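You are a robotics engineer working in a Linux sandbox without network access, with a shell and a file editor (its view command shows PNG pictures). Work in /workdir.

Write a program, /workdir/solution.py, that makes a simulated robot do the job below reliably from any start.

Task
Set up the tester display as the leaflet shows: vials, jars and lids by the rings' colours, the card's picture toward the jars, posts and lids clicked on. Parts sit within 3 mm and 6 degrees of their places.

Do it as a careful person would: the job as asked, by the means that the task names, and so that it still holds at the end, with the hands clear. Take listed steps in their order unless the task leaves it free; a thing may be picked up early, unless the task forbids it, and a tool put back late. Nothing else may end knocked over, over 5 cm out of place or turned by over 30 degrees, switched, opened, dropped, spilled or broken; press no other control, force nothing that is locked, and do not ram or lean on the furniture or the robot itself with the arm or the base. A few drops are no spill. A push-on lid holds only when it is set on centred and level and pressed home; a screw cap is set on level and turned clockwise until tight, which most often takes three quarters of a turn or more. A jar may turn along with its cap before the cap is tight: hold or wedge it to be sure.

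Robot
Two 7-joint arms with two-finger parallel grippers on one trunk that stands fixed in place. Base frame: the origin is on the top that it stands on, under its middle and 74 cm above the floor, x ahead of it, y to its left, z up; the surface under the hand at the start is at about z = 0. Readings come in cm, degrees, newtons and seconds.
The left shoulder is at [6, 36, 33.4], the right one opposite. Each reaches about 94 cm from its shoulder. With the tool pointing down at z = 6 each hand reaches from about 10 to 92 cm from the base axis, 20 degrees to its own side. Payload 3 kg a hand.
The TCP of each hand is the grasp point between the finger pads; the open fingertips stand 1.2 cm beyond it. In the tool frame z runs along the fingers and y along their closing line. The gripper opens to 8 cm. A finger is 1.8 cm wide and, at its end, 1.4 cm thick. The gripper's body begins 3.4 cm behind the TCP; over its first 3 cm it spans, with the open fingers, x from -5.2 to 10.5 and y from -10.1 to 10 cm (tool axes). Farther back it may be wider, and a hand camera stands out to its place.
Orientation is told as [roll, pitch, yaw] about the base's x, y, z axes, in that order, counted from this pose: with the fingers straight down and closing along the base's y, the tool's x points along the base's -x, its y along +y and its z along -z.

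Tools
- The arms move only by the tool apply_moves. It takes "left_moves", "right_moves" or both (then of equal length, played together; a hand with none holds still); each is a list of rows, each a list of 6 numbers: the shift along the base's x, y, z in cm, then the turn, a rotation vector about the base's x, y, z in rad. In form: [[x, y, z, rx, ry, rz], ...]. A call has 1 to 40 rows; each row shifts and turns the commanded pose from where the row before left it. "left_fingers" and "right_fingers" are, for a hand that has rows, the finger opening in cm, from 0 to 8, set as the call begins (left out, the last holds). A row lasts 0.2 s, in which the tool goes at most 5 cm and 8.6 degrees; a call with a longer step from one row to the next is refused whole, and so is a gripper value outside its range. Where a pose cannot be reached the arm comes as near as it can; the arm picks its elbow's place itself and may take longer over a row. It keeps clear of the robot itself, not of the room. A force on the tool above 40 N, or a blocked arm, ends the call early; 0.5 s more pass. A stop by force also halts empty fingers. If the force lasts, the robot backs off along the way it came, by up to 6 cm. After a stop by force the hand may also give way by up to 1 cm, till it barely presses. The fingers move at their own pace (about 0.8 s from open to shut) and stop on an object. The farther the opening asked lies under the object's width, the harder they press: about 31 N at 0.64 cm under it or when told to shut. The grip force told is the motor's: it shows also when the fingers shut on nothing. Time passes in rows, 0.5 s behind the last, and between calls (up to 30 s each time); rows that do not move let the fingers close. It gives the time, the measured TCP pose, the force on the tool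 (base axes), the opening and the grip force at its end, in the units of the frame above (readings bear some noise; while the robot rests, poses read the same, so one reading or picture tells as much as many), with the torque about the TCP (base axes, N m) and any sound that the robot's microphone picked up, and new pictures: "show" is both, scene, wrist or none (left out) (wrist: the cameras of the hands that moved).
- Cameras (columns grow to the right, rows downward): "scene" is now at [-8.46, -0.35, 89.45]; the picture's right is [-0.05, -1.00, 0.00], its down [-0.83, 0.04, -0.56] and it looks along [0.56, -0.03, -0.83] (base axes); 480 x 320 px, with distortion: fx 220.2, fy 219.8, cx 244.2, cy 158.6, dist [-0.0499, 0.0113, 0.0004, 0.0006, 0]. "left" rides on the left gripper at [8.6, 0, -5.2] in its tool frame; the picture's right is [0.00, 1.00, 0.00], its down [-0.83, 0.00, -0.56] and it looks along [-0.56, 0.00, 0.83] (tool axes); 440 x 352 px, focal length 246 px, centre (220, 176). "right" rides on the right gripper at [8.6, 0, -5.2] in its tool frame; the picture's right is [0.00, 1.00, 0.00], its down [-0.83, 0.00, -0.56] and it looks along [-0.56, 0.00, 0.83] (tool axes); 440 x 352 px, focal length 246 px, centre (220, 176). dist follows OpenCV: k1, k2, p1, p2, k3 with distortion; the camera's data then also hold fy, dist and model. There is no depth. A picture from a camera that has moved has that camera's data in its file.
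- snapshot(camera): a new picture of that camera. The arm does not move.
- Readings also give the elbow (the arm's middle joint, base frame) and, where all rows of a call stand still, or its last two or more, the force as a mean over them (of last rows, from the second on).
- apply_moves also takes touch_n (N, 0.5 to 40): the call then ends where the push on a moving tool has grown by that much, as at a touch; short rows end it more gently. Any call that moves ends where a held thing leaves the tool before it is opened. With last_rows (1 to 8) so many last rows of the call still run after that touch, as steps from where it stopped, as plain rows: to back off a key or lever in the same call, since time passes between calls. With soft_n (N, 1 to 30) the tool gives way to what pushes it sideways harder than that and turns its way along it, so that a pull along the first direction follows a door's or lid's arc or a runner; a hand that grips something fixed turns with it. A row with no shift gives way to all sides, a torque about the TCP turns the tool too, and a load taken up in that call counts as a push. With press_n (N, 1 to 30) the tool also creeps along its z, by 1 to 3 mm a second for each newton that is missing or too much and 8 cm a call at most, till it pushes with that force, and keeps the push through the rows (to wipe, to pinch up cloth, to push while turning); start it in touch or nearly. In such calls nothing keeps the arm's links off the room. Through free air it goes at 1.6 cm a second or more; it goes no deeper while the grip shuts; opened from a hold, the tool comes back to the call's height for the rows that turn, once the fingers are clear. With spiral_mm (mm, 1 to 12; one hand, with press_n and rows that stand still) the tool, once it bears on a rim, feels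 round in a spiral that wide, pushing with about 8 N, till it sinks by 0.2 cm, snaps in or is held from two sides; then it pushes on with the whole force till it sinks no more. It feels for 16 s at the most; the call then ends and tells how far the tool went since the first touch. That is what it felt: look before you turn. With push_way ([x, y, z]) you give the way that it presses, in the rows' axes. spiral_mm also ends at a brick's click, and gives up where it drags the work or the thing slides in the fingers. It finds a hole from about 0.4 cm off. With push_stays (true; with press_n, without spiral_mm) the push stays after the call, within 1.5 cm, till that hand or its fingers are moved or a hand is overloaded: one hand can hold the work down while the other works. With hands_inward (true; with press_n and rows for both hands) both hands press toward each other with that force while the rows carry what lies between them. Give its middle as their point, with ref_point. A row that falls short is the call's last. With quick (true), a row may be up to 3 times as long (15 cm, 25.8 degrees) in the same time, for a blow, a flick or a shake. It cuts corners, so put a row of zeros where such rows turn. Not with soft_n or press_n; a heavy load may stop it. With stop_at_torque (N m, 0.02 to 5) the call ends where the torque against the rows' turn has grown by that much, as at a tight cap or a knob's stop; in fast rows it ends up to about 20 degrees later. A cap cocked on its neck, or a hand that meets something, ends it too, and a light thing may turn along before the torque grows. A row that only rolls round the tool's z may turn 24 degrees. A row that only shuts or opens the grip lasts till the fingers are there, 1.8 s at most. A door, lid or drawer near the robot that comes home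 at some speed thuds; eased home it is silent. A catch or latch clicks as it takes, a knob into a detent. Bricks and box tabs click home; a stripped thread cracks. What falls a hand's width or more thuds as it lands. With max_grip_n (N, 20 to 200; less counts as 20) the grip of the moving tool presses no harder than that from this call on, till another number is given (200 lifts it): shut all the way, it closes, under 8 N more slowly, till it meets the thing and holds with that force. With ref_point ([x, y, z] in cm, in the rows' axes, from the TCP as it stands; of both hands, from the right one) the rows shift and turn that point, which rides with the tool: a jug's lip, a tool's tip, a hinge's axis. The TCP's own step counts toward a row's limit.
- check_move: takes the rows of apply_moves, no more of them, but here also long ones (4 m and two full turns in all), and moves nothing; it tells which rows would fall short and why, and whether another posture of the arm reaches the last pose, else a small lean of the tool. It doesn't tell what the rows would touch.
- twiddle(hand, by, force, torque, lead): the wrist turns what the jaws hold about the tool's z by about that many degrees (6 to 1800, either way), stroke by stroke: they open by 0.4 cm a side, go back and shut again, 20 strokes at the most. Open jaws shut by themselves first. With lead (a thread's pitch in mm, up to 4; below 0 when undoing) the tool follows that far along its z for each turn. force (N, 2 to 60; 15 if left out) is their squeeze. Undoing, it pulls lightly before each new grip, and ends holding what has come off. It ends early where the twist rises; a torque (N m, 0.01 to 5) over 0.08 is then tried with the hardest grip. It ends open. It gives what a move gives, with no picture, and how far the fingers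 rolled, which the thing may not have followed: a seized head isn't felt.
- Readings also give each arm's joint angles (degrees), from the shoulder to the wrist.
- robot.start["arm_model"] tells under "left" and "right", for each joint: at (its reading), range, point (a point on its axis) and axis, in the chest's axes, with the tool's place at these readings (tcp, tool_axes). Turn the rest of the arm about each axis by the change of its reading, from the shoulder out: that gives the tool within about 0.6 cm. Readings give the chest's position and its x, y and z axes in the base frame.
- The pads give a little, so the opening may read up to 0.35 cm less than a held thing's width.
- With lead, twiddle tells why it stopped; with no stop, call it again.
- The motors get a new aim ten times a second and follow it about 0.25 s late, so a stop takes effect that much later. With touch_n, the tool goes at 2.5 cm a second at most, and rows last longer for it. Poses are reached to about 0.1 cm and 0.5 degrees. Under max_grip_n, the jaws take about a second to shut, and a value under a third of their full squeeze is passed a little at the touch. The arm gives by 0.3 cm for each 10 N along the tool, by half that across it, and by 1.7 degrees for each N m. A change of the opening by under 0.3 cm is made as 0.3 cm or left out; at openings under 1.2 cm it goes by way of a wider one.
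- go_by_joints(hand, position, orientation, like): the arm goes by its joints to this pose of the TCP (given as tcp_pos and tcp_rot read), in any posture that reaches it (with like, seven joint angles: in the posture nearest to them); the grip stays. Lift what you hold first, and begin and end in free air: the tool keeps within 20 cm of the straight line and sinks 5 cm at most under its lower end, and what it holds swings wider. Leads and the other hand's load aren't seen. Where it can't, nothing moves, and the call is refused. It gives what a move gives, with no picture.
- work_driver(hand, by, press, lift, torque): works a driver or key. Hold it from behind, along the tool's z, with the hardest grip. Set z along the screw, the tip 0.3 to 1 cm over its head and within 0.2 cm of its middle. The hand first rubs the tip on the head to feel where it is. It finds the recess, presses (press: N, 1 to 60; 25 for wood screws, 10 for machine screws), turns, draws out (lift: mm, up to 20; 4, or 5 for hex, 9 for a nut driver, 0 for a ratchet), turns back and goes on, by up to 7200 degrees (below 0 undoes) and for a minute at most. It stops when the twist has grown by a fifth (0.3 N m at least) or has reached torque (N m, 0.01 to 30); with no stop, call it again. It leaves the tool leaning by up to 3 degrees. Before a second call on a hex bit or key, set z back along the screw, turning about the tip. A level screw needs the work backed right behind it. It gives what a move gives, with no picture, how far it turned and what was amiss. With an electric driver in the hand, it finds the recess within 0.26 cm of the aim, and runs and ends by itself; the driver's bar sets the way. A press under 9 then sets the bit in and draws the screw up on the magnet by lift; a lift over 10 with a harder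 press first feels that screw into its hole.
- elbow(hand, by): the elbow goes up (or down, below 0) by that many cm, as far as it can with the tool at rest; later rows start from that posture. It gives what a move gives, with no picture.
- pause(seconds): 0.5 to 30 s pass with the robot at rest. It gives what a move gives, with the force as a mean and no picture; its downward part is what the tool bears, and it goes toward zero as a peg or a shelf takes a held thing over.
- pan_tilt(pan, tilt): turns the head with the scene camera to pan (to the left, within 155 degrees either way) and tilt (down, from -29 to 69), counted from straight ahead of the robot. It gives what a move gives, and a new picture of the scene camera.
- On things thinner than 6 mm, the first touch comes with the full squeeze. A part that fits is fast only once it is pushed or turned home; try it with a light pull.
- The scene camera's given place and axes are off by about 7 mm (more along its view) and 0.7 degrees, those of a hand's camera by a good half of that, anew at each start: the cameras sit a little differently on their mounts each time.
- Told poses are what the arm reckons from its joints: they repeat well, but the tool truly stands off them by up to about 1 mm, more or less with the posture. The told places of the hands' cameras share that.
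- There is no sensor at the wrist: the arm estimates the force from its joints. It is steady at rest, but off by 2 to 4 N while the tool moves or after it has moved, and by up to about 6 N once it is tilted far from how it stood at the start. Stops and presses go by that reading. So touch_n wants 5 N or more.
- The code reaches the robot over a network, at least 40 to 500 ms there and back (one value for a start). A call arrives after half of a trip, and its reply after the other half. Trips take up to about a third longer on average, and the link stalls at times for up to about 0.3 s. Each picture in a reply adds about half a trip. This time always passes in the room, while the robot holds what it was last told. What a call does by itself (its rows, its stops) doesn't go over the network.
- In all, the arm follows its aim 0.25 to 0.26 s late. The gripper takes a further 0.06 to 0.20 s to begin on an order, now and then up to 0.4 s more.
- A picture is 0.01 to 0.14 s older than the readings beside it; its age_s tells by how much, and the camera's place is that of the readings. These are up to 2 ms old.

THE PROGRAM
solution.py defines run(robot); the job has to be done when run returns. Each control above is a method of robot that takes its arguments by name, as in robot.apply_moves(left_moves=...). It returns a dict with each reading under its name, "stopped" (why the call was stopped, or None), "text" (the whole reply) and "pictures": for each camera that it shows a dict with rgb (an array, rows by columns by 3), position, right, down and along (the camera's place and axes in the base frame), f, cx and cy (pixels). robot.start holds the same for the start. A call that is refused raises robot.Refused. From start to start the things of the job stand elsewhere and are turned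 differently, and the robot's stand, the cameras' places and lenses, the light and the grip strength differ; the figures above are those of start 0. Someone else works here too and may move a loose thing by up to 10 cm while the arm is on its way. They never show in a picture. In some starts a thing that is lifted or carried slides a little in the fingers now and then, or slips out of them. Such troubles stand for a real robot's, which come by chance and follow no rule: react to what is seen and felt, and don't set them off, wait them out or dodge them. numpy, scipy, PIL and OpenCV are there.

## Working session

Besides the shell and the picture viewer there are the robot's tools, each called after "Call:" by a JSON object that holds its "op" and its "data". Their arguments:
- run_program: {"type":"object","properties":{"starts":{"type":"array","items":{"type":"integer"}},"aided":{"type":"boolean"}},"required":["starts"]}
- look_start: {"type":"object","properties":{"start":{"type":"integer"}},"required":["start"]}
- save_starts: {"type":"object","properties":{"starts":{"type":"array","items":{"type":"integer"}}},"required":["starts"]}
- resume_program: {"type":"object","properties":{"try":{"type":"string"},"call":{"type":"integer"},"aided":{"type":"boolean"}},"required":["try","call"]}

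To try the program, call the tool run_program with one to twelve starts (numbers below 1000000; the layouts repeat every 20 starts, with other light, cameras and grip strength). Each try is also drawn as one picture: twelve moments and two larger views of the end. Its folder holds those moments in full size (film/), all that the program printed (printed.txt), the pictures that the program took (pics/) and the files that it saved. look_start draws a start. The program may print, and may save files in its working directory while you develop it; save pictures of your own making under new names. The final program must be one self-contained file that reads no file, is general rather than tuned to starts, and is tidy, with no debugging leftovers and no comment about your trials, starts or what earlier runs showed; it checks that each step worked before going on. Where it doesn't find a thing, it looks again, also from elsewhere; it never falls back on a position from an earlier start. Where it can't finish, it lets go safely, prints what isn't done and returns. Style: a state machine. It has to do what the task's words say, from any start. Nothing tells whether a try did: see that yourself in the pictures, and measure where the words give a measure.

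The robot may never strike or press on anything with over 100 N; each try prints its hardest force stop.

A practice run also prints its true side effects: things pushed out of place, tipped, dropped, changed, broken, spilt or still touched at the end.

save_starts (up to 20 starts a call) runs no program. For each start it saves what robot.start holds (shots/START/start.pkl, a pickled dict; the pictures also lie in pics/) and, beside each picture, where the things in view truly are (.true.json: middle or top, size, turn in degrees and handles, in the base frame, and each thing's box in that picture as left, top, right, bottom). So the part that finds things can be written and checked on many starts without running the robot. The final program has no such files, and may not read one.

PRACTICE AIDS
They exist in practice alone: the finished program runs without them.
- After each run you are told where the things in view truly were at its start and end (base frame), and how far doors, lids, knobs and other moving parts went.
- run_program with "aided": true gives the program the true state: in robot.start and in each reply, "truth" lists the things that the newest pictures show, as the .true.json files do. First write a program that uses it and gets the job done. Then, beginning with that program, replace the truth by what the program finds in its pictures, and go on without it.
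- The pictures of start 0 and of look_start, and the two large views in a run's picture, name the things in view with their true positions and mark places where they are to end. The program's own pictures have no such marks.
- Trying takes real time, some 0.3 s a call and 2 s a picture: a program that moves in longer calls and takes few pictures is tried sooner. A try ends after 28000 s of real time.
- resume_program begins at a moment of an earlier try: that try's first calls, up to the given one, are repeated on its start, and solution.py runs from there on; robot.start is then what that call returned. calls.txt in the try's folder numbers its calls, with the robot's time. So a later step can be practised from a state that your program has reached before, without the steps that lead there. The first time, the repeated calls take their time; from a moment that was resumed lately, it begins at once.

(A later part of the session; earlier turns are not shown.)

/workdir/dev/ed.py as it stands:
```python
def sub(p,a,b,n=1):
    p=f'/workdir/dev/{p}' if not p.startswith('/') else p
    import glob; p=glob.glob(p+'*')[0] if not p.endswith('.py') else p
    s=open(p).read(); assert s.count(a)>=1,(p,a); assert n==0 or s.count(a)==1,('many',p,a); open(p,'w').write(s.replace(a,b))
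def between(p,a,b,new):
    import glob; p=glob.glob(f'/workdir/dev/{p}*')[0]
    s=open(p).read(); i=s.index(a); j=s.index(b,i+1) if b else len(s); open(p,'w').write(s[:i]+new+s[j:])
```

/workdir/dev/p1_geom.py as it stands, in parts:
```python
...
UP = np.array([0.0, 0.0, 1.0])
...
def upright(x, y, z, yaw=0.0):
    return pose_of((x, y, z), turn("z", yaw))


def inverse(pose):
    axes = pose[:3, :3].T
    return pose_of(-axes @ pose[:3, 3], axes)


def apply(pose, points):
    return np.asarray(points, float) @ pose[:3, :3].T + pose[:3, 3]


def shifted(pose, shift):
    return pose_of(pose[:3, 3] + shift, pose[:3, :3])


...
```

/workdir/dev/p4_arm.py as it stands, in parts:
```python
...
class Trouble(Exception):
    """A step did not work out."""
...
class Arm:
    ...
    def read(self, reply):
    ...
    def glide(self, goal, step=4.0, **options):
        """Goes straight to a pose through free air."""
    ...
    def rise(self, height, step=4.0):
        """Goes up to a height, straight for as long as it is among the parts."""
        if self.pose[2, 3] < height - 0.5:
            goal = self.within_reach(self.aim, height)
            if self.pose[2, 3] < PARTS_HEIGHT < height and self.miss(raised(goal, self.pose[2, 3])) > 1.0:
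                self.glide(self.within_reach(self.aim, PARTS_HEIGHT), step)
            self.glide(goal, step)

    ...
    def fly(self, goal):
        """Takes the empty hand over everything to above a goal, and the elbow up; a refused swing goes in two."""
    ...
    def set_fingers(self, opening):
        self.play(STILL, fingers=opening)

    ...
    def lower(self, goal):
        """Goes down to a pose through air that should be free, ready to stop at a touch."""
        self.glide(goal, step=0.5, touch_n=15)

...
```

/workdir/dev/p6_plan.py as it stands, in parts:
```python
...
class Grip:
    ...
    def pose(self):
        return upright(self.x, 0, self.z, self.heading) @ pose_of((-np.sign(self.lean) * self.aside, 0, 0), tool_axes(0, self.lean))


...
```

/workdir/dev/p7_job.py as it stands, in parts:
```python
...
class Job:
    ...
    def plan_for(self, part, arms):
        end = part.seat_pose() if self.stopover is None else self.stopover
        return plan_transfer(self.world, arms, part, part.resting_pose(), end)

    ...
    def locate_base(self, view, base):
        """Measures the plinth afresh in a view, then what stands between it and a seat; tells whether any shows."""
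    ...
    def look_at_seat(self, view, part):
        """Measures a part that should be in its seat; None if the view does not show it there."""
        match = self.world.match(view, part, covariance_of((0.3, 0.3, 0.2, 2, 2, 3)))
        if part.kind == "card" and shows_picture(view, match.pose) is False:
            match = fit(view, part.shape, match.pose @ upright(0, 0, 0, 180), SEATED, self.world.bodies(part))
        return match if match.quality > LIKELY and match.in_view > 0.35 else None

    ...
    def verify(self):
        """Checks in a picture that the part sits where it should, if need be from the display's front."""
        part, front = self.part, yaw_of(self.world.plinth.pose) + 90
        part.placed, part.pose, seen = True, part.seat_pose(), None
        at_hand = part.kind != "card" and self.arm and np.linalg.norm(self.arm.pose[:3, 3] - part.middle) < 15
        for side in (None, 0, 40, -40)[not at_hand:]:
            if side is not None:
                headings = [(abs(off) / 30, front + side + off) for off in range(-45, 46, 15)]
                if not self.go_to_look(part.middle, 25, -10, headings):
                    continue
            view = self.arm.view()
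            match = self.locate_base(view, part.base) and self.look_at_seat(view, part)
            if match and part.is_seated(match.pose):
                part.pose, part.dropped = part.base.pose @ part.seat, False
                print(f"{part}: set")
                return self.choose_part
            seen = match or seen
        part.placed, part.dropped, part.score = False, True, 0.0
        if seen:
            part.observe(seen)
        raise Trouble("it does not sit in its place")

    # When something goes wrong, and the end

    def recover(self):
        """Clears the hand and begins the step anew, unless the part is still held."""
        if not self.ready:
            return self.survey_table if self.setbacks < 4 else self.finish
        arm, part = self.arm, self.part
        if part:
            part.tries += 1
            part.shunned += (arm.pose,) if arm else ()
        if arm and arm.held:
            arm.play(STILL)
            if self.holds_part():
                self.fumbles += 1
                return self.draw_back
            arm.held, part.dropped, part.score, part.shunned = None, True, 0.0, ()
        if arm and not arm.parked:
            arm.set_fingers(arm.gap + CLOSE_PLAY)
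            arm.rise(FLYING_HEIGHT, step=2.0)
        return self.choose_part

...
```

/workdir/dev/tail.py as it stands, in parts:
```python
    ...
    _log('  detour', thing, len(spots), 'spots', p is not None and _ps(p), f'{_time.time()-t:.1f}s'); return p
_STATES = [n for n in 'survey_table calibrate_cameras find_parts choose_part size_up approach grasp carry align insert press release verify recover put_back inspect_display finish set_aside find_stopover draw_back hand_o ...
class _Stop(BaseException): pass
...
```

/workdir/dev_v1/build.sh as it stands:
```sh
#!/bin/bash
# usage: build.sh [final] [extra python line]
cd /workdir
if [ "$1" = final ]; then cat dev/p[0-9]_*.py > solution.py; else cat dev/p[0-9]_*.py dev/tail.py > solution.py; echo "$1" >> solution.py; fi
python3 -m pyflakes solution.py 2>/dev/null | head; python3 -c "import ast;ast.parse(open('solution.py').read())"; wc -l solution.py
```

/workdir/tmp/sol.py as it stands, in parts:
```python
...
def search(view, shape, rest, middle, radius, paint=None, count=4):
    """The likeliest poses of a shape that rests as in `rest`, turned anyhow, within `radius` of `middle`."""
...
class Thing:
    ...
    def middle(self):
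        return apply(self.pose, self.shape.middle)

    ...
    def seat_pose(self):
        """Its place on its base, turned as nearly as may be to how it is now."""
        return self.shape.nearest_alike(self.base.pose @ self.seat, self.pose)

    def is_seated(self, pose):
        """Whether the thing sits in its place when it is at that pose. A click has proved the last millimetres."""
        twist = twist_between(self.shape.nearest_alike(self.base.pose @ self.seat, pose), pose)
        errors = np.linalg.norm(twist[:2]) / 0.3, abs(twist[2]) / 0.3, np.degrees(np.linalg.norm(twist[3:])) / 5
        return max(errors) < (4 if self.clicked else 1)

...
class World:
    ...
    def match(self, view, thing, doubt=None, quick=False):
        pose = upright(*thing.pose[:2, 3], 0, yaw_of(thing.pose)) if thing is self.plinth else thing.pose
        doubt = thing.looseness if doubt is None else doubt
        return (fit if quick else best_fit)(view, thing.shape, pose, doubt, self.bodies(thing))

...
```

```bash
cd /workdir/dev && cat > /workdir/tmp/cardstat.py <<'E'
import glob,re,numpy as np
rows=[]
for d in sorted(glob.glob('/workdir/runs/0[23]*_start*')):
    try: L=open(d+'/log.txt').read().split('\n')
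    except: continue
    iv=[i for i,l in enumerate(L) if '== verify card' in l]
    if not iv: continue
    i=iv[0]; pl=cd=None
    for l in L[i+1:i+25]:
        m=re.search(r'match \d+ (plinth|card) q(\S+) v(\S+) \((\S+),(\S+),(\S+)\) y(\S+)',l)
        if m:
            v=list(map(float,m.groups()[3:]))
            if m[1]=='plinth': pl=v
            else: cd=v; break
    if not(pl and cd): continue
    a=np.radians(pl[3]); dx,dy=cd[0]-pl[0],cd[1]-pl[1]
    off=(dx*np.cos(a)+dy*np.sin(a), -dx*np.sin(a)+dy*np.cos(a)-7.1)
    rel=re.search(r'off \[\s*(\S+)\s+(\S+)\s*\]',L[i]); r=np.array([float(rel[1]),float(rel[2])])
    # last look: final inspection
    fin=[]
    ii=[k for k,l in enumerate(L) if '== inspect_display' in l]
    if ii:
        p=None
        for l in L[ii[0]:]:
            m=re.search(r'match \d+ (plinth|card) q(\S+) v(\S+) \((\S+),(\S+),(\S+)\) y(\S+)',l)
            if m:
                v=list(map(float,m.groups()[3:]))
                if m[1]=='plinth': p=v
                elif p:
                    a2=np.radians(p[3]); fin.append(round((v[0]-p[0])*np.cos(a2)+(v[1]-p[1])*np.sin(a2),2))
    # the grasp
    ig=[k for k,l in enumerate(L) if '== size_up card' in l][0]
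    seen=[]; tool=None
    for l in L[ig:i]:
        m=re.search(r'(match|find) \d+ card q(\S+) v(\S+) \((\S+),(\S+),(\S+)\) y(\S+)',l)
        if m: seen.append(list(map(float,m.groups()[3:])))
        m=re.search(r"apply (.) 1 \{'\w+_fingers': 0.0\} \[(\S+), (\S+), (\S+)\]",l)
        if m and tool is None: tool=(m[1],float(m[2]),float(m[3]))
    b=np.radians(seen[0][3])
    al=[round((s[0]-tool[1])*np.cos(b)+(s[1]-tool[2])*np.sin(b),2) for s in seen]
    rr=r[0]*np.cos(a)+r[1]*np.sin(a)
    print(d[-11:],tool[0],'along %.2f across %.2f  tool %.2f  in hand %.2f'%(off[0],off[1],rr,off[0]-rr),'fin',fin,'seen-tool',al)
    rows.append((off[0],rr,off[0]-rr))
rows=np.array(rows); print(len(rows),rows.mean(0),rows.std(0))
E
python3 /workdir/tmp/cardstat.py | sed 's/np.float64//g; s/[()]//g' | tail -52
```

```text
023_start25 l along 0.08 across 0.02  tool -0.01  in hand 0.09 fin [0.06] seen-tool [0.07, 0.08, 0.0]
023_start78 r along -0.08 across 0.04  tool -0.01  in hand -0.07 fin [-0.05] seen-tool [-0.02, -0.05, -0.06]
025_start26 l along -0.10 across 0.07  tool -0.03  in hand -0.06 fin [] seen-tool [0.0, -0.03, -0.04]
025_start28 l along -0.03 across 0.04  tool -0.06  in hand 0.03 fin [] seen-tool [-0.05, -0.04, -0.05]
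025_start30 l along -0.09 across 0.08  tool 0.04  in hand -0.13 fin [] seen-tool [-0.02, -0.0, 0.07]
027_start40 l along 0.01 across 0.03  tool 0.03  in hand -0.03 fin [0.01] seen-tool [0.02, -0.02, -0.07]
027_start41 l along 0.04 across 0.01  tool -0.02  in hand 0.06 fin [0.02] seen-tool [-0.03, -0.02, -0.1]
027_start43 l along -0.04 across 0.05  tool -0.00  in hand -0.04 fin [] seen-tool [0.02, 0.04, 0.1]
027_start46 l along 0.00 across 0.06  tool -0.11  in hand 0.11 fin [-0.05] seen-tool [-0.01, -0.05, -0.1]
027_start48 l along 0.00 across -0.03  tool -0.07  in hand 0.07 fin [0.05] seen-tool [-0.04, -0.01, -0.04]
027_start50 l along 0.07 across 0.09  tool 0.09  in hand -0.03 fin [0.08] seen-tool [-0.01, 0.03, -0.02]
027_start51 l along 0.06 across 0.00  tool -0.12  in hand 0.18 fin [0.04] seen-tool [0.04, 0.01, -0.04]
027_start57 l along 0.15 across 0.02  tool 0.03  in hand 0.13 fin [0.1] seen-tool [0.02, -0.0, -0.0]
028_start42 l along 0.10 across 0.04  tool 0.06  in hand 0.04 fin [0.09] seen-tool [0.02, -0.03, -0.07]
028_start43 l along -0.01 across 0.01  tool -0.02  in hand 0.01 fin [-0.01] seen-tool [-0.0, -0.01, -0.05]
028_start44 l along 0.12 across 0.03  tool -0.04  in hand 0.17 fin [0.09] seen-tool [-0.02, -0.15, -0.05]
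028_start45 l along 0.03 across 0.06  tool -0.06  in hand 0.09 fin [-0.01] seen-tool [-0.0, -0.05, -0.03]
028_start47 l along -0.10 across 0.05  tool -0.05  in hand -0.05 fin [-0.12] seen-tool [-0.02, -0.01, 0.02]
028_start49 l along 0.01 across -0.03  tool 0.01  in hand -0.00 fin [0.02] seen-tool [0.05, 0.03, 0.03]
029_start53 l along 0.08 across 0.03  tool 0.01  in hand 0.08 fin [0.06] seen-tool [0.03, -0.02, 0.07]
029_start54 l along -0.02 across 0.02  tool -0.03  in hand 0.01 fin [-0.04] seen-tool [-0.01, -0.03, 0.05]
029_start55 l along -0.20 across 0.03  tool -0.08  in hand -0.11 fin [-0.2] seen-tool [0.01, -0.14, -0.07]
029_start56 l along 0.15 across 0.08  tool 0.06  in hand 0.09 fin [0.05] seen-tool [0.03, 0.04, -0.03]
029_start59 l along 0.14 across 0.09  tool -0.06  in hand 0.20 fin [0.12] seen-tool [-0.03, -0.01, -0.0]
029_start60 l along -0.04 across 0.01  tool 0.07  in hand -0.11 fin [-0.03] seen-tool [0.06, 0.05, 0.07]
029_start61 l along 0.03 across 0.01  tool -0.02  in hand 0.05 fin [-0.02] seen-tool [0.05, 0.02, 0.01]
029_start62 l along 0.13 across 0.06  tool 0.05  in hand 0.08 fin [0.11] seen-tool [0.01, 0.0, -0.0]
029_start98 r along 0.19 across 0.06  tool 0.07  in hand 0.12 fin [0.19] seen-tool [0.04, 0.14, 0.11]
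030_start52 l along 0.01 across -0.02  tool -0.02  in hand 0.03 fin [0.02] seen-tool [0.03, -0.03, -0.01]
030_start63 l along -0.06 across 0.04  tool -0.05  in hand -0.01 fin [-0.11] seen-tool [-0.01, 0.02, -0.07]
030_start64 l along 0.05 across -0.01  tool -0.06  in hand 0.11 fin [0.02] seen-tool [-0.04, 0.0, -0.13]
030_start65 l along -0.07 across 0.10  tool -0.03  in hand -0.04 fin [-0.09] seen-tool [-0.03, -0.11, -0.09]
030_start66 l along -0.00 across -0.03  tool 0.02  in hand -0.03 fin [-0.0] seen-tool [0.07, 0.07, 0.04]
030_start67 l along -0.01 across -0.00  tool -0.02  in hand 0.01 fin [] seen-tool [0.06, 0.06, -0.02]
030_start68 l along 0.04 across -0.00  tool 0.01  in hand 0.03 fin [0.04] seen-tool [-0.02, -0.03, -0.07]
030_start69 l along -0.64 across -0.20  tool -0.54  in hand -0.10 fin [] seen-tool [-0.38, -0.37, -0.39, -0.02, -0.01]
030_start70 l along 0.06 across 0.06  tool -0.03  in hand 0.09 fin [0.08] seen-tool [-0.05, -0.0, -0.03]
030_start71 l along 0.08 across 0.06  tool 0.02  in hand 0.05 fin [0.1] seen-tool [0.06, 0.18, 0.03]
030_start72 l along 0.04 across 0.06  tool 0.02  in hand 0.02 fin [0.06] seen-tool [0.07, 0.11, 0.03]
030_start73 l along -0.06 across 0.02  tool 0.01  in hand -0.07 fin [-0.07] seen-tool [-0.01, 0.05, 0.04]
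032_start67 l along -0.09 across 0.02  tool -0.00  in hand -0.09 fin [-0.09] seen-tool [-0.04, 0.02, 0.08]
032_start69 l along 0.06 across 0.00  tool -0.00  in hand 0.07 fin [0.03] seen-tool [-0.0, -0.03, -0.07]
032_start75 l along 0.18 across 0.00  tool 0.02  in hand 0.16 fin [0.11] seen-tool [-0.03, 0.03, -0.02]
032_start76 l along 0.05 across 0.09  tool -0.04  in hand 0.09 fin [0.02] seen-tool [0.01, -0.02, -0.06]
032_start77 l along -0.03 across -0.05  tool 0.03  in hand -0.06 fin [-0.02] seen-tool [-0.02, -0.14, 0.02]
032_start79 l along -0.07 across 0.11  tool 0.02  in hand -0.09 fin [-0.08] seen-tool [0.0, -0.02, -0.04]
032_start80 l along -0.04 across 0.09  tool 0.04  in hand -0.08 fin [-0.05] seen-tool [-0.04, -0.09, 0.0]
032_start81 l along -0.09 across 0.03  tool -0.10  in hand 0.01 fin [-0.14, -0.15] seen-tool [-0.01, 0.0, 0.06]
032_start82 l along -0.00 across 0.06  tool 0.04  in hand -0.04 fin [-0.0] seen-tool [-0.01, -0.1, -0.08]
032_start83 l along 0.02 across 0.08  tool -0.10  in hand 0.12 fin [0.01] seen-tool [-0.01, -0.04, -0.02]
032_start84 l along 0.26 across 0.03  tool 0.04  in hand 0.22 fin [0.22] seen-tool [-0.01, -0.03, 0.08]
57 [ 0.00693614 -0.0163219   0.02325804] [0.12261976 0.08518675 0.08706716]
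```

```bash
cd /workdir/dev && cat p4_arm.py p6_plan.py
```

```text
# ------------------------------------------------------------------------------------- arms

FLYING_HEIGHT = 34.0                # above everything on the table
PARTS_HEIGHT = 19.0                 # above the parts and the display
STILL = np.zeros((1, 6))


class Trouble(Exception):
    """A step did not work out."""


def heading_of(tool):
    return float(np.degrees(np.arctan2(-tool[0, 1], tool[1, 1])))


def backed_off(tool, distance):
    return shifted(tool, -distance * tool[:3, 2])


class Arm:
    """One arm: its kinematics, its latest readings and its plain moves."""

    def __init__(self, robot, name):
        self.robot, self.name = robot, name
        model = robot.start["arm_model"][name]
        chest = pose_of(robot.start["chest position"], np.array(robot.start["chest axes"]).T)
        self.zero, self.limits = np.array(model["at"]), np.array(model["range"])
        self.axes, self.points = unit(model["axis"]) @ chest[:3, :3].T, apply(chest, model["point"])
        self.tool = chest @ pose_of(model["tcp"], Rotation.from_matrix(np.array(model["tool_axes"]).T).as_matrix())
        self.shoulder = self.points[1]
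        self.gains, self.mount = np.ones(3), np.eye(4)
        self.other = None
        self.held = self.hold = None        # the thing in the fingers, and its pose in the tool's frame
        self.parked = self.heard_click = False
        self.read(robot.start)
        self.aim = self.pose                # the commanded pose, which the tool follows within a dead band

    def read(self, reply):
        def reading(key):
            return np.array(reply[f"{self.name}_{key}"], float)

        self.pose = pose_of(reading("tcp_pos"), turn("xyz", reading("tcp_rot")) @ TOOL_DOWN)
        self.joints, self.force, self.gap = reading("joint angles"), reading("wrist_force"), float(reading("finger_gap"))
        self.heard_click |= any(sound in str(reply.get("heard")) for sound in ("snap", "click"))
        if self.held:
            self.held.pose = self.pose @ self.hold
        return reply

    def forward(self, joints):
        """The tool's pose at these joint angles, and each joint's axis and a point on it."""
        moved, axes, points = np.eye(4), [], []
        for axis, point, angle in zip(self.axes, self.points, np.radians(joints - self.zero)):
            axes.append(moved[:3, :3] @ axis)
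            points.append(apply(moved, point))
            spin = cv2.Rodrigues(axis * angle)[0]
            moved = moved @ pose_of(point - spin @ point, spin)
        return moved @ self.tool, np.array(axes), np.array(points)

    def bearing_of(self, tool):
        wrist = apply(tool, (0, 0, -20)) - self.shoulder
        return float(np.degrees(np.arctan2(wrist[1], wrist[0])))

    def solve(self, goal):
        """The joint angles that reach a tool pose with the elbow up, or None."""
        joints = np.array([self.bearing_of(goal) * self.axes[0, 2], 15, 0, 115, 0, 55, 0])
        joints[6] = (heading_of(goal) - heading_of(self.forward(joints)[0])) * np.sign(self.axes[6, 2])
        moving = [0, 1, 3, 4, 5, 6]
        for _ in range(20):
            tool, axes, points = self.forward(joints)
            error = twist_between(tool, goal) * [1, 1, 1, 30, 30, 30]
            if np.abs(error).max() < 0.1:
                joints[6] = wrap(joints[6] - self.limits[6].mean()) + self.limits[6].mean()
                return joints if self.leeway(joints) > 0 else None
            jacobian = np.hstack([np.cross(axes, tool[:3, 3] - points), 30 * axes])[moving].T
            step = np.linalg.solve(jacobian.T @ jacobian + np.eye(6), jacobian.T @ error)
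            joints[moving] += np.degrees(step) / max(1.0, np.abs(step).max() / 0.5)
        return None

    def leeway(self, joints):
        """By how many degrees a posture stays off the joints' limits, the stretched arm and the overturned wrist."""
        return min((joints - self.limits[:, 0]).min() - 3, (self.limits[:, 1] - joints).min() - 3,
                   joints[3] - 35, 122 - abs(joints[4]))

    def swing(self, start, goal):
        """The change of heading from the tool's present pose to a goal that keeps the wrist in range."""
        change, joints = wrap(heading_of(goal) - heading_of(start)), self.solve(goal)
        if joints is None:
            return change
        likely = self.bearing_of(goal) - self.bearing_of(start) + (joints[6] - self.joints[6]) * np.sign(self.axes[6, 2])
        return likely + wrap(change - likely)

    def line(self, start, goal, step=4.0, angle=8.0):
        """Tool poses from `start` to `goal`, at most `step` cm and `angle` degrees apart."""
        swing = self.swing(start, goal)
        rest = twist_between(start, pose_of(goal[:3, 3], turn("z", -swing) @ goal[:3, :3]))
        count = int(max(np.linalg.norm(rest[:3]) / step, (abs(swing) + np.degrees(np.linalg.norm(rest[3:]))) / angle)) + 1
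        return [nudged(nudged(start, share * rest), [0, 0, 0, 0, 0, share * np.radians(swing)])
                for share in np.linspace(0, 1, count + 1)]

    def play(self, rows, fingers=None, **options):
        if fingers is not None:
            options[f"{self.name}_fingers"] = float(np.clip(fingers, 0, 8))
        self.parked = False
        for first in range(0, len(rows), 40):
            batch = np.array(rows[first:first + 40])
            reply = self.read(self.robot.apply_moves(**{f"{self.name}_moves": batch.tolist()}, **options))
            for row in batch:
                self.aim = nudged(self.aim, row)
            if reply["stopped"] or "press_n" in options or self.miss(self.aim) > 0.5:
                self.aim = self.pose
                break
        return reply

    def steer(self, goal, step=4.0, **options):
        poses = self.line(self.aim, goal, step)
        return self.play([twist_between(*pair) for pair in zip(poses, poses[1:])], **options)

    def miss(self, goal):
        twist = twist_between(self.pose, goal)
        return np.linalg.norm(twist[:3]) + 10 * np.linalg.norm(twist[3:])

    def glide(self, goal, step=4.0, **options):
        """Goes straight to a pose through free air."""
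        for _ in range(2):
            reply = self.steer(goal, step, **options)
            if reply["stopped"]:
                raise Trouble(f"the {self.name} hand was stopped: {reply['stopped']}")
            if self.miss(goal) < 0.5:
                return
        raise Trouble(f"the {self.name} hand does not reach its goal")

    def rise(self, height, step=4.0):
        """Goes up to a height, straight for as long as it is among the parts."""
        if self.pose[2, 3] < height - 0.5:
            goal = self.within_reach(self.aim, height)
            if self.pose[2, 3] < PARTS_HEIGHT < height and self.miss(raised(goal, self.pose[2, 3])) > 1.0:
                self.glide(self.within_reach(self.aim, PARTS_HEIGHT), step)
            self.glide(goal, step)

    def within_reach(self, tool, height):
        """The tool pose at another height, drawn off the other shoulder and into the arm's range if need be."""
        away = (tool[:3, 3] - self.shoulder * [1, -1, 1]) * [1, 1, 0]
        tool = shifted(raised(tool, height), (height > PARTS_HEIGHT) * max(0.0, 28 - np.linalg.norm(away)) * unit(away))
        outward = (tool[:3, 3] - self.shoulder) * [1, 1, 0]
        poses = [shifted(tool, share * (55 * unit(outward) - outward)) for share in np.linspace(0, 0.6, 7)]
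        return next((pose for pose in poses if self.solve(pose) is not None), tool)

    def go_by_joints(self, goal, joints):
        orientation = Rotation.from_matrix(goal[:3, :3] @ TOOL_DOWN).as_euler("xyz", degrees=True)
        self.read(self.robot.go_by_joints(hand=self.name, position=goal[:3, 3].tolist(),
                                          orientation=orientation.tolist(), like=joints.tolist()))
        self.aim, self.parked = goal if self.miss(goal) < 0.5 else self.pose, False

    def fly(self, goal):
        """Takes the empty hand over everything to above a goal, and the elbow up; a refused swing goes in two."""
        self.rise(FLYING_HEIGHT)
        above = self.within_reach(goal, max(FLYING_HEIGHT, goal[2, 3]))
        joints = self.solve(above)
        if joints is None:
            raise Trouble(f"the {self.name} hand has no posture for its goal")
        try:
            self.go_by_joints(above, joints)
        except self.robot.Refused:
            halfway = (self.joints + joints) / 2
            self.go_by_joints(self.within_reach(self.forward(halfway)[0], FLYING_HEIGHT + 4), halfway)
            self.glide(above)

    def park(self):
        """Swings the arm out to its own side."""
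        if not self.parked:
            bearing = 35 * np.sign(self.shoulder[1])
            place = self.shoulder * [1, 1, 0] + turn("z", bearing) @ [44, 0, 42]
            self.fly(pose_of(place, tool_axes(bearing)))
            self.parked = True

    def set_fingers(self, opening):
        self.play(STILL, fingers=opening)

    def touch_down(self, goal, newtons=7.0, step=0.25):
        """Goes toward a pose until it touches something; tells whether it did."""
        return bool(self.steer(goal, step, touch_n=newtons)["stopped"])

    def lower(self, goal):
        """Goes down to a pose through air that should be free, ready to stop at a touch."""
        self.glide(goal, step=0.5, touch_n=15)

    def press(self, newtons, seconds, **options):
        """Keeps up a downward push of that strength."""
        self.play(STILL.repeat(round(5 * seconds), axis=0), press_n=newtons, push_way=[0, 0, -1], **options)

    def picture(self):
        return self.robot.snapshot(camera=self.name)["pictures"][self.name]

    def view(self, picture=None):
        view = View(picture or self.picture(), self.gains, self.mount)
        view.blockers = [(fingers_shape(self.gap), self.pose)]
        return view


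# --------------------------------------------------------------------------------- planning


@dataclass(frozen=True)
class Grip:
    """Where the TCP is in the part's frame, how the hand is turned there, and the width it spans."""
    z: float
    width: float
    x: float = 0.0
    heading: float = 0.0
    lean: float = 0.0
    aside: float = 0.0      # how far the TCP is off the part's axis, toward the side that the hand leans to
    cost: float = 0.0

    @property
    def pose(self):
        return upright(self.x, 0, self.z, self.heading) @ pose_of((-np.sign(self.lean) * self.aside, 0, 0), tool_axes(0, self.lean))


def lying_grips(heights, width, aside, heading=0, leans=(48, -70, 43, -76, 55, 90, -90)):
    """Grips for a part that lies: from the side of its top, or else from straight above."""
    return [Grip(z, width, 0, heading, lean, aside, 1.0 + 0.1 * rank + 0.2 * place)
            for place, z in enumerate(heights) for rank, lean in enumerate(leans)]


GRIPS = {
    "post": [Grip(6.0, 1.8), Grip(6.0, 2.6, heading=90, cost=0.4), Grip(6.4, 1.8, lean=15, cost=0.6),
             *(Grip(6.2, 1.8, lean=lean, cost=0.8) for lean in both_ways(30)),
             *lying_grips([6.0], 1.8, 0.35), *lying_grips([6.0], 2.6, 0.72, heading=90)],
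    "riser": [Grip(2.8, 4.4), *(Grip(4.3, 2.94, x, heading=90, cost=1.5) for x in both_ways(2.9)),
              *(Grip(4.45, 2.94, x, heading=90, lean=lean, cost=4.0) for x in both_ways(2.9) for lean in both_ways(20))],
    "card": [Grip(7.2, 0.4), Grip(7.2, 0.4, heading=180)],
    "vial": [Grip(3.6, 2.2, lean=10), Grip(5.6, 1.44, lean=10, cost=0.6), Grip(3.9, 2.2, lean=-38, cost=0.9),
             *lying_grips([3.3, 4.0], 2.2, 0.55)],
    "jar": [Grip(2.35, 3.74, lean=8), Grip(2.45, 3.74, lean=16, cost=0.4), Grip(2.35, 3.74, cost=0.4),
            *lying_grips([2.6], 3.74, 0.6, leans=(-60, 33)), *lying_grips([1.4], 3.74, 0.6, leans=(90, -90, 120, -120))],
    "lid": [Grip(1.5, 3.76, lean=8), Grip(1.6, 3.76, lean=16, cost=0.4), Grip(1.45, 3.76, cost=0.4),
            Grip(-0.2, 3.76, lean=188), Grip(-0.3, 3.76, lean=196, cost=0.4), Grip(-0.15, 3.76, lean=180, cost=0.4),
            *(Grip(0.1, 3.76, lean=lean, aside=0.5, cost=1.0) for lean in (-150, 150, -135, 135))]}
SINKS = {"post": 0.93, "riser": 1.15, "card": 1.8, "vial": 1.2, "jar": 0.77, "lid": 0.7}    # how deep each goes in
CLICKS = ("post", "lid")
WIDE_PLAY, CLOSE_PLAY = 1.3, 0.6    # by how much the fingers open beyond a part's width
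MEETING = (54.0, 0.0, 38.0)         # where a lid passes from hand to hand
TAKING = Grip(1.5, 3.76)            # and how it is taken there
MOST_SLIDE = 3.5                    # how far a part can slide in the fingers and still be held


@dataclass
class Plan:
    arm: Arm
    grip: Grip
    opening: float
    pick: np.ndarray        # tool poses
    place: np.ndarray
    cost: float


def clearance(shapes, tool, bodies, enough=2.0):
    """The least gap between shapes that ride on the tool and the bodies."""
    return min([enough] + [gap_between(shape, tool @ hold, *body, enough) for shape, hold in shapes for body in bodies])


def hand_shapes(opening):
    return [(HAND_BODY, np.eye(4)), (fingers_shape(opening), np.eye(4))]


def stance_cost(arm, tool, hand, bodies):
    """How awkward it is to have the hand at a pose: inf if it touches something or is out of reach."""
    lowest = [apply(tool, shape.skin)[:, 2].min() for shape, _ in hand]
    if lowest[0] < BOARD_TOP + 0.2 or lowest[1] < 0.05:
        return np.inf
    postures = [arm.solve(shifted(tool, lift * UP)) for lift in (0, 8)]
    if any(joints is None for joints in postures):
        return np.inf
    gap = clearance(hand, tool, bodies)
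    elbow, wrist = arm.forward(postures[0])[2][[3, 5]]
    forearm = np.linspace(elbow, wrist, 6)
    gap = min([gap] + [shape.distance(apply(inverse(pose), forearm)) - 7.5 for shape, pose in bodies if shape.radius > 15])
    if gap < 0.15:
        return np.inf
    return 1.5 * max(0.0, 1.3 - gap) ** 2 + max(0.0, 1 - min(map(arm.leeway, postures)) / 25) ** 2


def cheapest(options, cost_of, limit=np.inf):
    """Of (least cost, option) pairs, the one whose full cost is lowest and under the limit."""
    best = limit, None
    for least, option in sorted(options, key=lambda entry: entry[0]):
        if least >= best[0] - 0.02:
            break
        cost = least + cost_of(option)
        if cost < best[0]:
            best = cost, option
    return best


def shyness(thing, tool):
    """The cost of going about a step in the same way as when it went wrong."""
    return sum(1.5 * ramp(abs(wrap(heading_of(tool) - heading_of(old))), 60, 10)
               for old in thing.shunned if np.linalg.norm((tool - old)[:2, 3]) < 12)


def tools_for(thing, pose, hold):
    """The tool poses that put a thing at a pose, or at one that looks the same, with the hand above it."""
    tools = [pose @ upright(0, 0, 0, spin) @ inverse(hold) for spin in range(0, 360, thing.shape.symmetry or 15)]
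    return [tool for tool in tools if abs(tool[2, 1]) < 0.45 and tool[2, 2] < -0.2]


def is_overturned(thing, hold):
    return thing.kind == "lid" and hold[2, 2] > 0


def plan_hand_over(giver, hold):
    """The cost, and the tool poses at which one hand holds out a lid and the other takes it by its top."""
    lid, hand = pose_of(MEETING, turn("x", 90 * np.sign(giver.shoulder[1]))), hand_shapes(TAKING.width + WIDE_PLAY)
    options = [(0, (lid @ upright(0, 0, 0, spin) @ inverse(hold), lid @ upright(0, 0, 0, spin + across) @ TAKING.pose))
               for spin in range(45, 360, 90) for across in (90, -90)]
    return cheapest(options, lambda tools: stance_cost(giver, tools[0], hand, [])
                    + stance_cost(giver.other, tools[1], hand, [(shape, tools[0]) for shape, _ in hand]))


def plan_place(world, arm, thing, end, hold, width):
    """The cost and the tool pose for setting a thing down at a pose; the camera best looks from the display's front."""
    if is_overturned(thing, hold):
        cost, tools = plan_hand_over(arm, hold)
        return cost, tools and tools[0]
    front, hand, bodies = yaw_of(world.plinth.pose) + 90, hand_shapes(width + CLOSE_PLAY), world.bodies(thing)
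    options = [(0.3 * abs(wrap(heading_of(tool) - front)) / 90 * (not thing.shape.symmetry)
                + 5 * abs(tool[2, 1]) + shyness(thing, tool), tool) for tool in tools_for(thing, end, hold)]
    return cheapest(options, lambda tool: stance_cost(arm, tool, hand, bodies))


def plan_pick(world, arm, thing, start, grip, place, limit):
    """The cost, and the tool pose and opening, for taking a thing with little turning of the wrist till `place`."""
    wrist, sense, middle = arm.solve(place)[6], np.sign(arm.axes[6, 2]), arm.limits[6].mean()
    hands, bodies = {play: hand_shapes(grip.width + play) for play in (WIDE_PLAY, CLOSE_PLAY)}, world.bodies(thing)
    options = []
    for tool in tools_for(thing, start, inverse(grip.pose)):
        angle = wrist + sense * (arm.bearing_of(place) - heading_of(place) + heading_of(tool) - arm.bearing_of(tool))
        cost = 0.4 * abs(wrap(angle - middle) + middle - wrist) / 180 + 2 * abs(tool[2, 1]) + shyness(thing, tool)
        options += [(cost + 2.0 * (play == CLOSE_PLAY), (tool, play)) for play in hands]
    return cheapest(options, lambda option: stance_cost(arm, option[0], hands[option[1]], bodies), limit)


def plan_transfer(world, arms, thing, start, end, places=None):
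    """The best hand and grip for taking a thing from one pose to another, or None.

    `places` keeps the ways of setting it down for further calls with the same end.
    """
    best, places = None, {} if places is None else places
    for grip in GRIPS[thing.kind]:
        for arm in sorted(arms, key=lambda arm: np.linalg.norm(arm.shoulder - start[:3, 3])):
            least, limit = grip.cost + np.linalg.norm(arm.shoulder - start[:3, 3]) / 100, best.cost if best else np.inf
            if least >= limit or not tools_for(thing, start, inverse(grip.pose)):
                continue
            if (arm, grip) not in places:
                places[arm, grip] = plan_place(world, arm, thing, end, inverse(grip.pose), grip.width)
            place_cost, place = places[arm, grip]
            if place is not None:
                pick_cost, pick = plan_pick(world, arm, thing, start, grip, place, limit - least - place_cost)
                if pick is not None:
                    best = Plan(arm, grip, grip.width + pick[1], pick[0], place, least + place_cost + pick_cost)
    return best


def plan_detour(world, arms, thing, spots):
    """A pose at one of the spots, stood up if need be, from which a thing can go on to its seat; or None."""
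    rest, bodies, places = thing.resting_pose(), world.bodies(thing), {}
    lies = tilt_of(rest) > 45
    settling = np.radians(wrap(tilt_of(rest), 90)) * unit(np.cross(rest[:3, 2], UP))
    settled = pose_of(axes=nudged(rest, [0, 0, 0, *settling])[:3, :3])
    settled = shifted(settled, -np.append(apply(settled, thing.shape.middle)[:2], apply(settled, thing.shape.skin)[:, 2].min()))

    def awkwardness(spot):
        room = min([9.0] + [shape.distance(apply(inverse(pose), spot[None])) for shape, pose in bodies])
        return np.linalg.norm(spot - thing.middle) / 10 - room

    def first_leg(pose):
        plan = plan_transfer(world, arms, thing, rest, pose)
        return plan.cost / 4 if plan else np.inf

    tried, best = [], (np.inf, None)
    for spot in sorted(spots, key=awkwardness):
        if len(tried) < 12 and best[0] > 2.0 and all(np.linalg.norm(spot - other) > 5 for other in tried):
            tried.append(spot)
            poses = [upright(*spot, yaw) @ stance for stance in ([np.eye(4), settled] if lies else [settled])
                     for yaw in (range(0, 360, 30) if thing.shape.symmetry or lies else [0])]
            onward = [(plan_transfer(world, arms, thing, pose, thing.seat_pose(), places), pose) for pose in poses
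                      if clearance([(thing.shape, np.eye(4))], pose, bodies) > 1.0]
            better = cheapest([(plan.cost, pose) for plan, pose in onward if plan], first_leg, best[0])
            best = best if better[1] is None else better
    return best[1]


def plan_look(world, arms, point, distance, lean, headings):
    """The hand and tool pose from which a camera sees a point, given (cost, heading) pairs."""
    options = []
    for cost, heading in headings:
        for more in (0, 15, 30):
            axes = tool_axes(heading, lean + more)
            tool = pose_of(point - axes @ apply(CAMERA_IN_TOOL, (0, -0.08 * distance, distance)), axes)
            options += [(cost + more / 10 + np.linalg.norm(arm.shoulder - point) / 50, (arm, tool)) for arm in arms]
    hand, bodies = hand_shapes(8), world.bodies()
    return cheapest(options, lambda option: 3 * stance_cost(*option, hand, bodies))[1]


def plan_peek(world, arm, view, tried):
    """A tool pose near the first one tried from which the camera should see the plinth past the held part; or None."""
    plinth, hand, bodies = world.plinth, hand_shapes(arm.gap), world.bodies(world.plinth, arm.held)

    def cost_of(tool):
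        ahead = copy(view)
        ahead.pose = tool @ inverse(arm.pose) @ view.pose
        in_hand = [(fingers_shape(arm.gap), tool), (arm.held.shape, tool @ arm.hold)]
        in_view = visible_outline(ahead, plinth.shape, plinth.pose, in_hand + bodies)[1]
        return stance_cost(arm, tool, hand, bodies) + 10 * max(0.0, 0.5 - in_view)

    tools = [shifted(tried[0], turn("z", heading_of(tried[0])) @ step) for step in product((0, -9, 9), (0, -9, 9), (0, 8))]
    return cheapest([(np.linalg.norm(tool[:3, 3] - arm.pose[:3, 3]) / 20, tool) for tool in tools
                     if all(np.linalg.norm(tool[:3, 3] - old[:3, 3]) > 4 for old in tried)], cost_of)[1]


def plan_opening(arm, width, bodies):
    """The widest opening for which the fingers have room where they are."""
    openings = width + CLOSE_PLAY + 0.5 * np.arange(5)
    room = np.minimum.accumulate([clearance(hand_shapes(opening)[1:], arm.pose, bodies, 0.55) for opening in openings])
    return openings[room > room[0] - 0.05][-1]


def plan_route(arm, goal, bodies):
    """The lowest height at which the hand and its load, even if that slides, can cross to above a goal."""
    load = [(arm.held.shape, shifted(arm.hold, (0, 0, slide))) for slide in (0, MOST_SLIDE) if arm.held]
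    shapes = hand_shapes(arm.gap) + load
    height, bodies = max(arm.pose[2, 3], goal[2, 3]), [body for body in bodies if body[0] not in (SHOULDER, NECK)]
    for tool in arm.line(arm.pose, goal, 2.0, 8.0):
        hangs = tool[2, 3] - min(apply(tool @ hold, shape.skin)[:, 2].min() for shape, hold in shapes)
        height = max(height, hangs + BOARD_TOP + 2.0)
        while height < FLYING_HEIGHT and clearance(shapes, raised(tool, height), bodies, 1.5) < 1.5:
            height += 1.0
    return height
```

```bash
cd /workdir/dev && cp -r /workdir/dev /workdir/tmp/dev_bak_032 && python3 - <<'E'
from ed import *
sub('p7','''            match = self.locate_base(view, part.base) and self.look_at_seat(view, part)
            if match and part.is_seated(match.pose):
''','''            match = self.locate_base(view, part.base) and self.look_at_seat(view, part)
            if match and part.kind == "card":
                along = apply(inverse(part.seat_pose()), match.pose[:3, 3])[0]
                if abs(along) > min(0.3, 0.16 + 0.04 * part.tries) and part.is_seated(match.pose @ upright(-along, 0, 0)):
                    part.placed, part.pose = False, part.seat_pose() @ upright(along, 0, 0)
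                    return self.centre_card
            if match and part.is_seated(match.pose):
''')
sub('p7','''        raise Trouble("it does not sit in its place")

''','''        raise Trouble("it does not sit in its place")

    def centre_card(self):
        """Nothing stops the card sideways: takes it by its top edge and slides it along the slots to the middle."""
        arm, part = self.arm, self.part
        plan = self.plan_for(part, [arm])
        if plan is None:
            raise Trouble("no grip is free and in reach")
        above = shifted(plan.pick, 4 * UP)
        arm.fly(above)
        arm.glide(above, fingers=plan.opening)
        arm.lower(plan.pick)
        arm.set_fingers(0)
        goal = (arm.pose + plan.place - plan.pick)[:3, 3]
        for _ in range(2):
            arm.glide(shifted(arm.aim, goal - arm.pose[:3, 3]))
        arm.set_fingers(plan.opening)
        arm.rise(above[2, 3], step=2.0)
        part.pose, part.tries = part.seat_pose(), part.tries + 1
        return self.choose_part

''')
E
sed -i 's/draw_back hand_over/draw_back hand_over centre_card/' tail.py; grep -n "^def upright" -A3 p1_geom.py; ls ../runs/032_start84/*.pkl; ./build.sh "_RESUME='/workdir/runs/032_start84/state_0126.pkl'; _STOP = lambda job, name: job.part is not None and job.part.kind == 'vial'"; sed -n 124,128p ../runs/032_start84/calls.txt | cut -c1-150
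```

```text
34:def upright(x, y, z, yaw=0.0):
35-    return pose_of((x, y, z), turn("z", yaw))
36-
37-
../runs/032_start84/err.pkl
../runs/032_start84/rec.pkl
../runs/032_start84/state_0037.pkl
../runs/032_start84/state_0048.pkl
../runs/032_start84/state_0075.pkl
../runs/032_start84/state_0100.pkl
../runs/032_start84/state_0126.pkl
../runs/032_start84/state_0154.pkl
../runs/032_start84/state_0177.pkl
../runs/032_start84/state_0199.pkl
../runs/032_start84/state_0222.pkl
../runs/032_start84/state_0245.pkl
../runs/032_start84/state_0268.pkl
../runs/032_start84/state_0288.pkl
../runs/032_start84/state_0308.pkl
../runs/032_start84/state_0328.pkl
../runs/032_start84/state_0351.pkl
../runs/032_start84/state_0375.pkl
../runs/032_start84/state_0400.pkl
../runs/032_start84/state_0425.pkl
../runs/032_start84/state_0429.pkl
2231 solution.py
124 224.6 s apply_moves
125 226.2 s apply_moves
126 226.3 s snapshot
127 228.7 s apply_moves
128 231.3 s go_by_joints
```

Call:
{"op": "resume_program", "data": {"try": "032_start84", "call": 126}}

```text
start 84: the program ran to its end; ended at 290 s after 41 calls; force stops 0; side effects: none; picture: runs/033_start84/film.png
truly, at the start (base frame, cm): display plinth middle [54.3, -6.2, 1.3], turned 170.0 degrees; display riser middle [48.9, -32.8, 2.6], turned -99.0 degrees; header card middle [35.8, -38.0, 4.8], turned 92.0 degrees; pink serum vial middle [67.3, -27.6, 3.2], turned 4.0 degrees; pink cream jar middle [67.6, 11.1, 1.6], turned -6.0 degrees; teal serum vial middle [54.3, -48.0, 3.8], turned 68.0 degrees; teal cream jar middle [64.5, 21.8, 1.9], turned -22.0 degrees; orange serum vial middle [58.3, -28.5, 3.8], turned -167.0 degrees; orange cream jar middle [52.0, 15.5, 2.2], turned 90.0 degrees; purple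 serum vial middle [66.6, -43.5, 1.1], turned -90.0 degrees; purple cream jar middle [52.0, 22.7, 2.2], turned 90.0 degrees; card post middle [41.0, 30.5, 4.6], turned 90.0 degrees; card post middle [52.0, 30.5, 4.6], turned 90.0 degrees; pink jar lid middle [38.0, 22.7, 1.3], turned 90.0 degrees; teal jar lid middle [38.8, 14.6, 1.3], turned 178.0 degrees; orange jar lid middle [45.0, 22.7, 1.3], turned 90.0 degrees
truly, at the end (base frame, cm): display plinth middle [54.3, -6.2, 1.3], turned 170.0 degrees; display riser middle [54.1, -7.6, 3.4], turned -10.0 degrees; header card middle [53.1, -13.2, 11.8], turned 170.0 degrees; pink serum vial middle [67.3, -27.6, 3.2], turned 4.0 degrees; pink cream jar middle [67.6, 11.1, 1.6], turned -6.0 degrees; teal serum vial middle [54.3, -48.0, 3.8], turned 68.0 degrees; teal cream jar middle [64.5, 21.8, 1.9], turned -22.0 degrees; orange serum vial middle [58.3, -28.5, 3.8], turned -167.0 degrees; orange cream jar middle [52.0, 15.5, 2.2], turned 90.0 degrees; purple serum vial middle [66.6, -43.5, 1.1], turned -90.0 degrees; purple cream jar middle [52.0, 22.7, 2.2], turned 90.0 degrees; card post middle [46.2, -12.0, 5.4], turned 170.0 degrees; card post middle [60.0, -14.4, 5.4], turned -9.0 degrees; pink jar lid middle [38.0, 22.7, 1.3], turned 90.0 degrees; teal jar lid middle [38.8, 14.6, 1.3], turned 178.0 degrees; orange jar lid middle [45.0, 22.7, 1.3], turned 90.0 degrees
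card: set
stopped early
calls 167 pics 7 sim 289s real 265s
```

```bash
cd /workdir/runs/033_start84 && awk '/== verify card/{f=1} f' log.txt | cut -c1-200 | grep -v END | head -40
```

```text
[150   266s r 239] == verify card h0.07 off [ 0.   -0.02]
[151   267s r 240]     apply l 3  [53.04, -13.12, 33.99] [0.1, -0.1, -9.8] F [-0.1, -2.0, 0.5] g 3.01 J [58, 24, -15, 85, 6, 72, 33] ez 59.01  
[152   270s r 242]     go_by l 0  [53.16, -12.37, 34.01] [-0.1, 10.0, -99.8] F [-0.4, -1.0, -1.0] g 3.01 J [48, 27, 0, 78, -8, 81, -50] ez 57.69  
[153   271s r 243]     apply l 2 {'left_fingers': 8.0} [53.2, -12.26, 28.88] [0.0, 10.0, -99.9] F [-2.1, 0.6, 0.4] g 7.95 J [47, 28, 1, 84, -9, 74, -49] ez 57.3  
[154   271s r 243]     pic 6 left
[154   271s r 243]   match 6 plinth q1.00 v0.65 (54.23,-6.15,-0.03) y170.2 t0.1 d [-0.04  0.   -0.06]
[154   271s r 243]   match 6 card q1.00 v1.00 (52.83,-13.14,7.63) y170.5 t0.0 d [-0.19  0.02  0.07]
[154   271s r 243] == centre_card card 
[154   271s r 243]   plan card (52.84,-13.12,7.56) y170.2 t0.1 ('left', (7.2, 0.4, 0.0, 0.0, 0.0, 0.0, 0.0), 170, 170, np.float64(0.73)) 0.0s
[155   272s r 244]     apply l 2  [53.24, -12.35, 33.94] [-0.1, 10.0, -99.9] F [-0.1, -1.9, 0.1] g 7.95 J [47, 27, 1, 78, -8, 81, -50] ez 57.71  
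[156   275s r 246]     go_by l 0  [52.84, -13.14, 34.05] [0.1, 0.0, 170.3] F [-1.1, -2.2, 2.1] g 7.95 J [43, 23, 4, 85, -2, 71, -142] ez 59.2  
[157   277s r 247]     apply l 4 {'left_fingers': 1.7000000000000002} [52.85, -13.17, 18.85] [0.1, 0.0, 170.3] F [-0.6, -2.9, 1.5] g 1.74 J [44, 31, 3, 96, -2, 53, -142] ez 56.11  
[158   279s r 249]     apply l 9 {'touch_n': 15} [52.8, -13.14, 14.78] [0.1, -0.1, 170.3] F [-1.5, -1.7, 0.2] g 1.74 J [44, 35, 3, 97, -2, 49, -142] ez 54.7  
[159   280s r 251]     apply l 1 {'left_fingers': 0.0} [52.8, -13.14, 14.78] [0.0, -0.1, 170.3] F [-1.6, -1.4, 0.5] g 0.4 J [44, 35, 3, 97, -2, 49, -142] ez 54.7  
[160   281s r 252]     apply l 1  [53.02, -13.18, 14.81] [0.1, -0.1, 170.3] F [-0.7, -1.4, 0.1] g 0.4 J [43, 35, 3, 96, -2, 49, -142] ez 54.48  
[161   282s r 254]     apply l 1  [53.01, -13.18, 14.81] [0.0, -0.1, 170.3] F [-0.5, -1.4, 0.1] g 0.4 J [43, 35, 3, 96, -2, 49, -142] ez 54.48  
[162   283s r 255]     apply l 1 {'left_fingers': 1.7000000000000002} [53.0, -13.18, 14.81] [0.0, -0.1, 170.3] F [-0.9, -1.4, 0.1] g 1.7 J [43, 35, 3, 96, -2, 49, -142] ez 54.48  
[163   284s r 256]     apply l 3  [53.0, -13.09, 18.86] [0.0, -0.1, 170.3] F [-0.4, -1.7, -0.7] g 1.7 J [43, 32, 4, 95, -2, 53, -142] ez 56.01  
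[163   284s r 256] == choose_part card 
[163   284s r 256] == verify card h0.00 off [0. 0.]
[164   285s r 257]     apply l 4  [52.95, -13.13, 34.11] [0.0, 0.0, 170.3] F [-2.0, -0.6, 0.6] g 1.7 J [43, 24, 4, 85, -2, 72, -142] ez 59.11  
[165   288s r 259]     go_by l 0  [53.15, -12.39, 34.05] [0.1, 10.1, -99.8] F [1.0, -2.0, 0.4] g 1.7 J [48, 27, 0, 78, -8, 81, -50] ez 57.69  
[166   289s r 260]     apply l 2 {'left_fingers': 8.0} [53.14, -12.34, 28.84] [0.1, 10.2, -99.8] F [-1.2, -1.8, 0.7] g 8.0 J [47, 29, 1, 84, -9, 74, -49] ez 57.19  
[167   289s r 260]     pic 7 left
[167   289s r 260]   match 7 plinth q0.98 v0.66 (54.26,-6.14,-0.03) y170.2 t0.1 d [ 0.03  0.01 -0.  ]
[167   289s r 261]   match 7 card q1.00 v1.00 (53.05,-13.17,7.63) y170.4 t0.2 d [-0.   -0.02  0.07]
[167   289s r 261] == choose_part card 
[167   289s r 261]   plan pink vial (67.42,-27.55,0.06) y4.2 t1.1 ('right', (3.6, 2.2, 0.0, 0.0, 10, 0.0, 0.0), -176, -146, np.float64(1.05)) 0.1s
[167   289s r 262]   plan teal vial (54.52,-48.13,0.52) y2.3 t0.5 ('right', (3.9, 2.2, 0.0, 0.0, -38, 0.0, 0.9), 2, 47, np.float64(2.01)) 1.8s
[167   289s r 263]   plan orange vial (58.31,-28.50,0.62) y4.7 t0.2 ('left', (3.6, 2.2, 0.0, 0.0, 10, 0.0, 0.0), -55, -100, np.float64(1.82)) 0.9s
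[167   289s r 265]   plan purple vial (63.53,-43.58,1.25) y-174.6 t91.8 ('right', (4.0, 2.2, 0, 0, -70, 0.55, 1.3), 180, 135, np.float64(2.66)) 2.0s
[167   289s r 265] == approach purple vial 
```

```bash
cd /workdir/runs && grep -h "left the tool" */log.txt >/dev/null; for f in $(grep -l "STOP.*left the tool" 0[12]*/log.txt 03*/log.txt); do d=${f%/log.txt}; grep -B12 "STOP.*left the tool" $f | grep -E "^\[.*== |STOP.*left the tool" | tail -2 | tr '\n' ' ' | sed -E 's/\[[^]]*s r[^]]*\]//g; s/ F .*STOP//; s/ +/ /g' | cut -c1-150 | sed "s/^/$d /"; echo; done | grep -v '^$' | sort -t_ -k2,2 -u -s | head -50; grep -l "FORCED" */log.txt | tr '\n' ' '
```

```text
015_start11  == carry orange jar apply l 6 [52.06, 14.83, 6.12] [0.1, -7.8, -91.5] stopped in row 1 (left hand): the held thing left the tool; the commanded pose 
017_start13  == grasp pink jar apply l 4 [57.57, 27.57, 6.04] [-0.2, -8.1, -149.6] stopped in row 4 (left hand): the held thing left the tool; the commanded pose 
016_start24  == carry orange vial apply l 5 [58.25, -28.39, 17.61] [0.0, -9.9, -54.6] stopped in row 4 (left hand): the held thing left the tool; the commanded po
017_start24  == carry purple lid apply l 5 [46.73, 0.76, 8.46] [0.0, -8.0, -100.4] stopped in row 5 (left hand): the held thing left the tool; the commanded pose 
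023_start25  == carry teal lid apply l 7 [43.98, 24.36, 8.6] [-0.2, -16.0, -154.1] stopped in row 3 (left hand): the held thing left the tool; the commanded pose 
025_start28  == carry teal jar apply l 10 [55.36, 11.84, 9.02] [-0.2, -7.8, -136.0] stopped in row 4 (left hand): the held thing left the tool; the commanded pose
016_start37  == carry pink lid apply r 5 [37.76, 32.73, 13.61] [-0.2, -8.2, 139.0] stopped in row 3 (right hand): the held thing left the tool; the commanded pose
027_start40  == carry post apply r 3 [40.96, 35.51, 17.83] [-0.1, -0.2, 89.8] stopped in row 3 (right hand): the held thing left the tool; the commanded pose is n
028_start42  == grasp teal vial apply r 4 [67.66, -33.45, 4.61] [0.0, -19.6, 178.9] stopped in row 4 (right hand): the held thing left the tool; the commanded pos
029_start53  == carry purple lid apply l 6 [54.52, 22.93, 5.87] [-0.2, -8.0, -133.9] stopped in row 1 (left hand): the held thing left the tool; the commanded pos
029_start54  == carry post apply l 15 [47.01, 8.29, 15.1] [-0.1, 0.0, -94.9] stopped in row 10 (left hand): the held thing left the tool; the commanded pose is no
029_start55  == carry teal jar apply l 2 [59.14, 37.73, 6.7] [0.0, -8.1, -83.7] stopped in row 1 (left hand): the held thing left the tool; the commanded pose is 
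021_start58  == carry post apply r 16 [11.62, 18.33, 11.73] [-0.2, -43.1, 135.7] stopped in row 1 (right hand): the held thing left the tool; the commanded pose i
030_start63  == grasp pink jar apply l 4 [58.74, 12.99, 6.01] [0.1, -8.0, -79.5] stopped in row 4 (left hand): the held thing left the tool; the commanded pose is
030_start67  == carry purple lid apply l 3 [45.05, 20.51, 11.56] [-0.1, -8.2, -64.9] stopped in row 3 (left hand): the held thing left the tool; the commanded pos
032_start69  == carry purple jar apply l 2 [52.05, 37.54, 11.44] [-0.2, -7.7, -153.0] stopped in row 2 (left hand): the held thing left the tool; the commanded po
015_start7  == insert teal vial apply r 8 {'touch_n': 7.0} [55.61, -0.31, 11.8] [0.2, -6.7, -59.9] stopped in row 6 (right hand): the held thing left the tool; t
032_start74  == carry card apply l 4 [36.03, -31.95, 21.3] [0.0, -0.1, -89.5] stopped in row 4 (left hand): the held thing left the tool; the commanded pose is no
032_start76  == grasp teal jar apply l 4 [58.9, 25.91, 6.06] [0.2, -7.9, -94.8] stopped in row 4 (left hand): the held thing left the tool; the commanded pose is 
025_start26/log.txt 025_start27/log.txt 025_start28/log.txt 025_start30/log.txt 026_start21/log.txt 026_start23/log.txt 026_start26/log.txt 026_start27/log.txt 
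```

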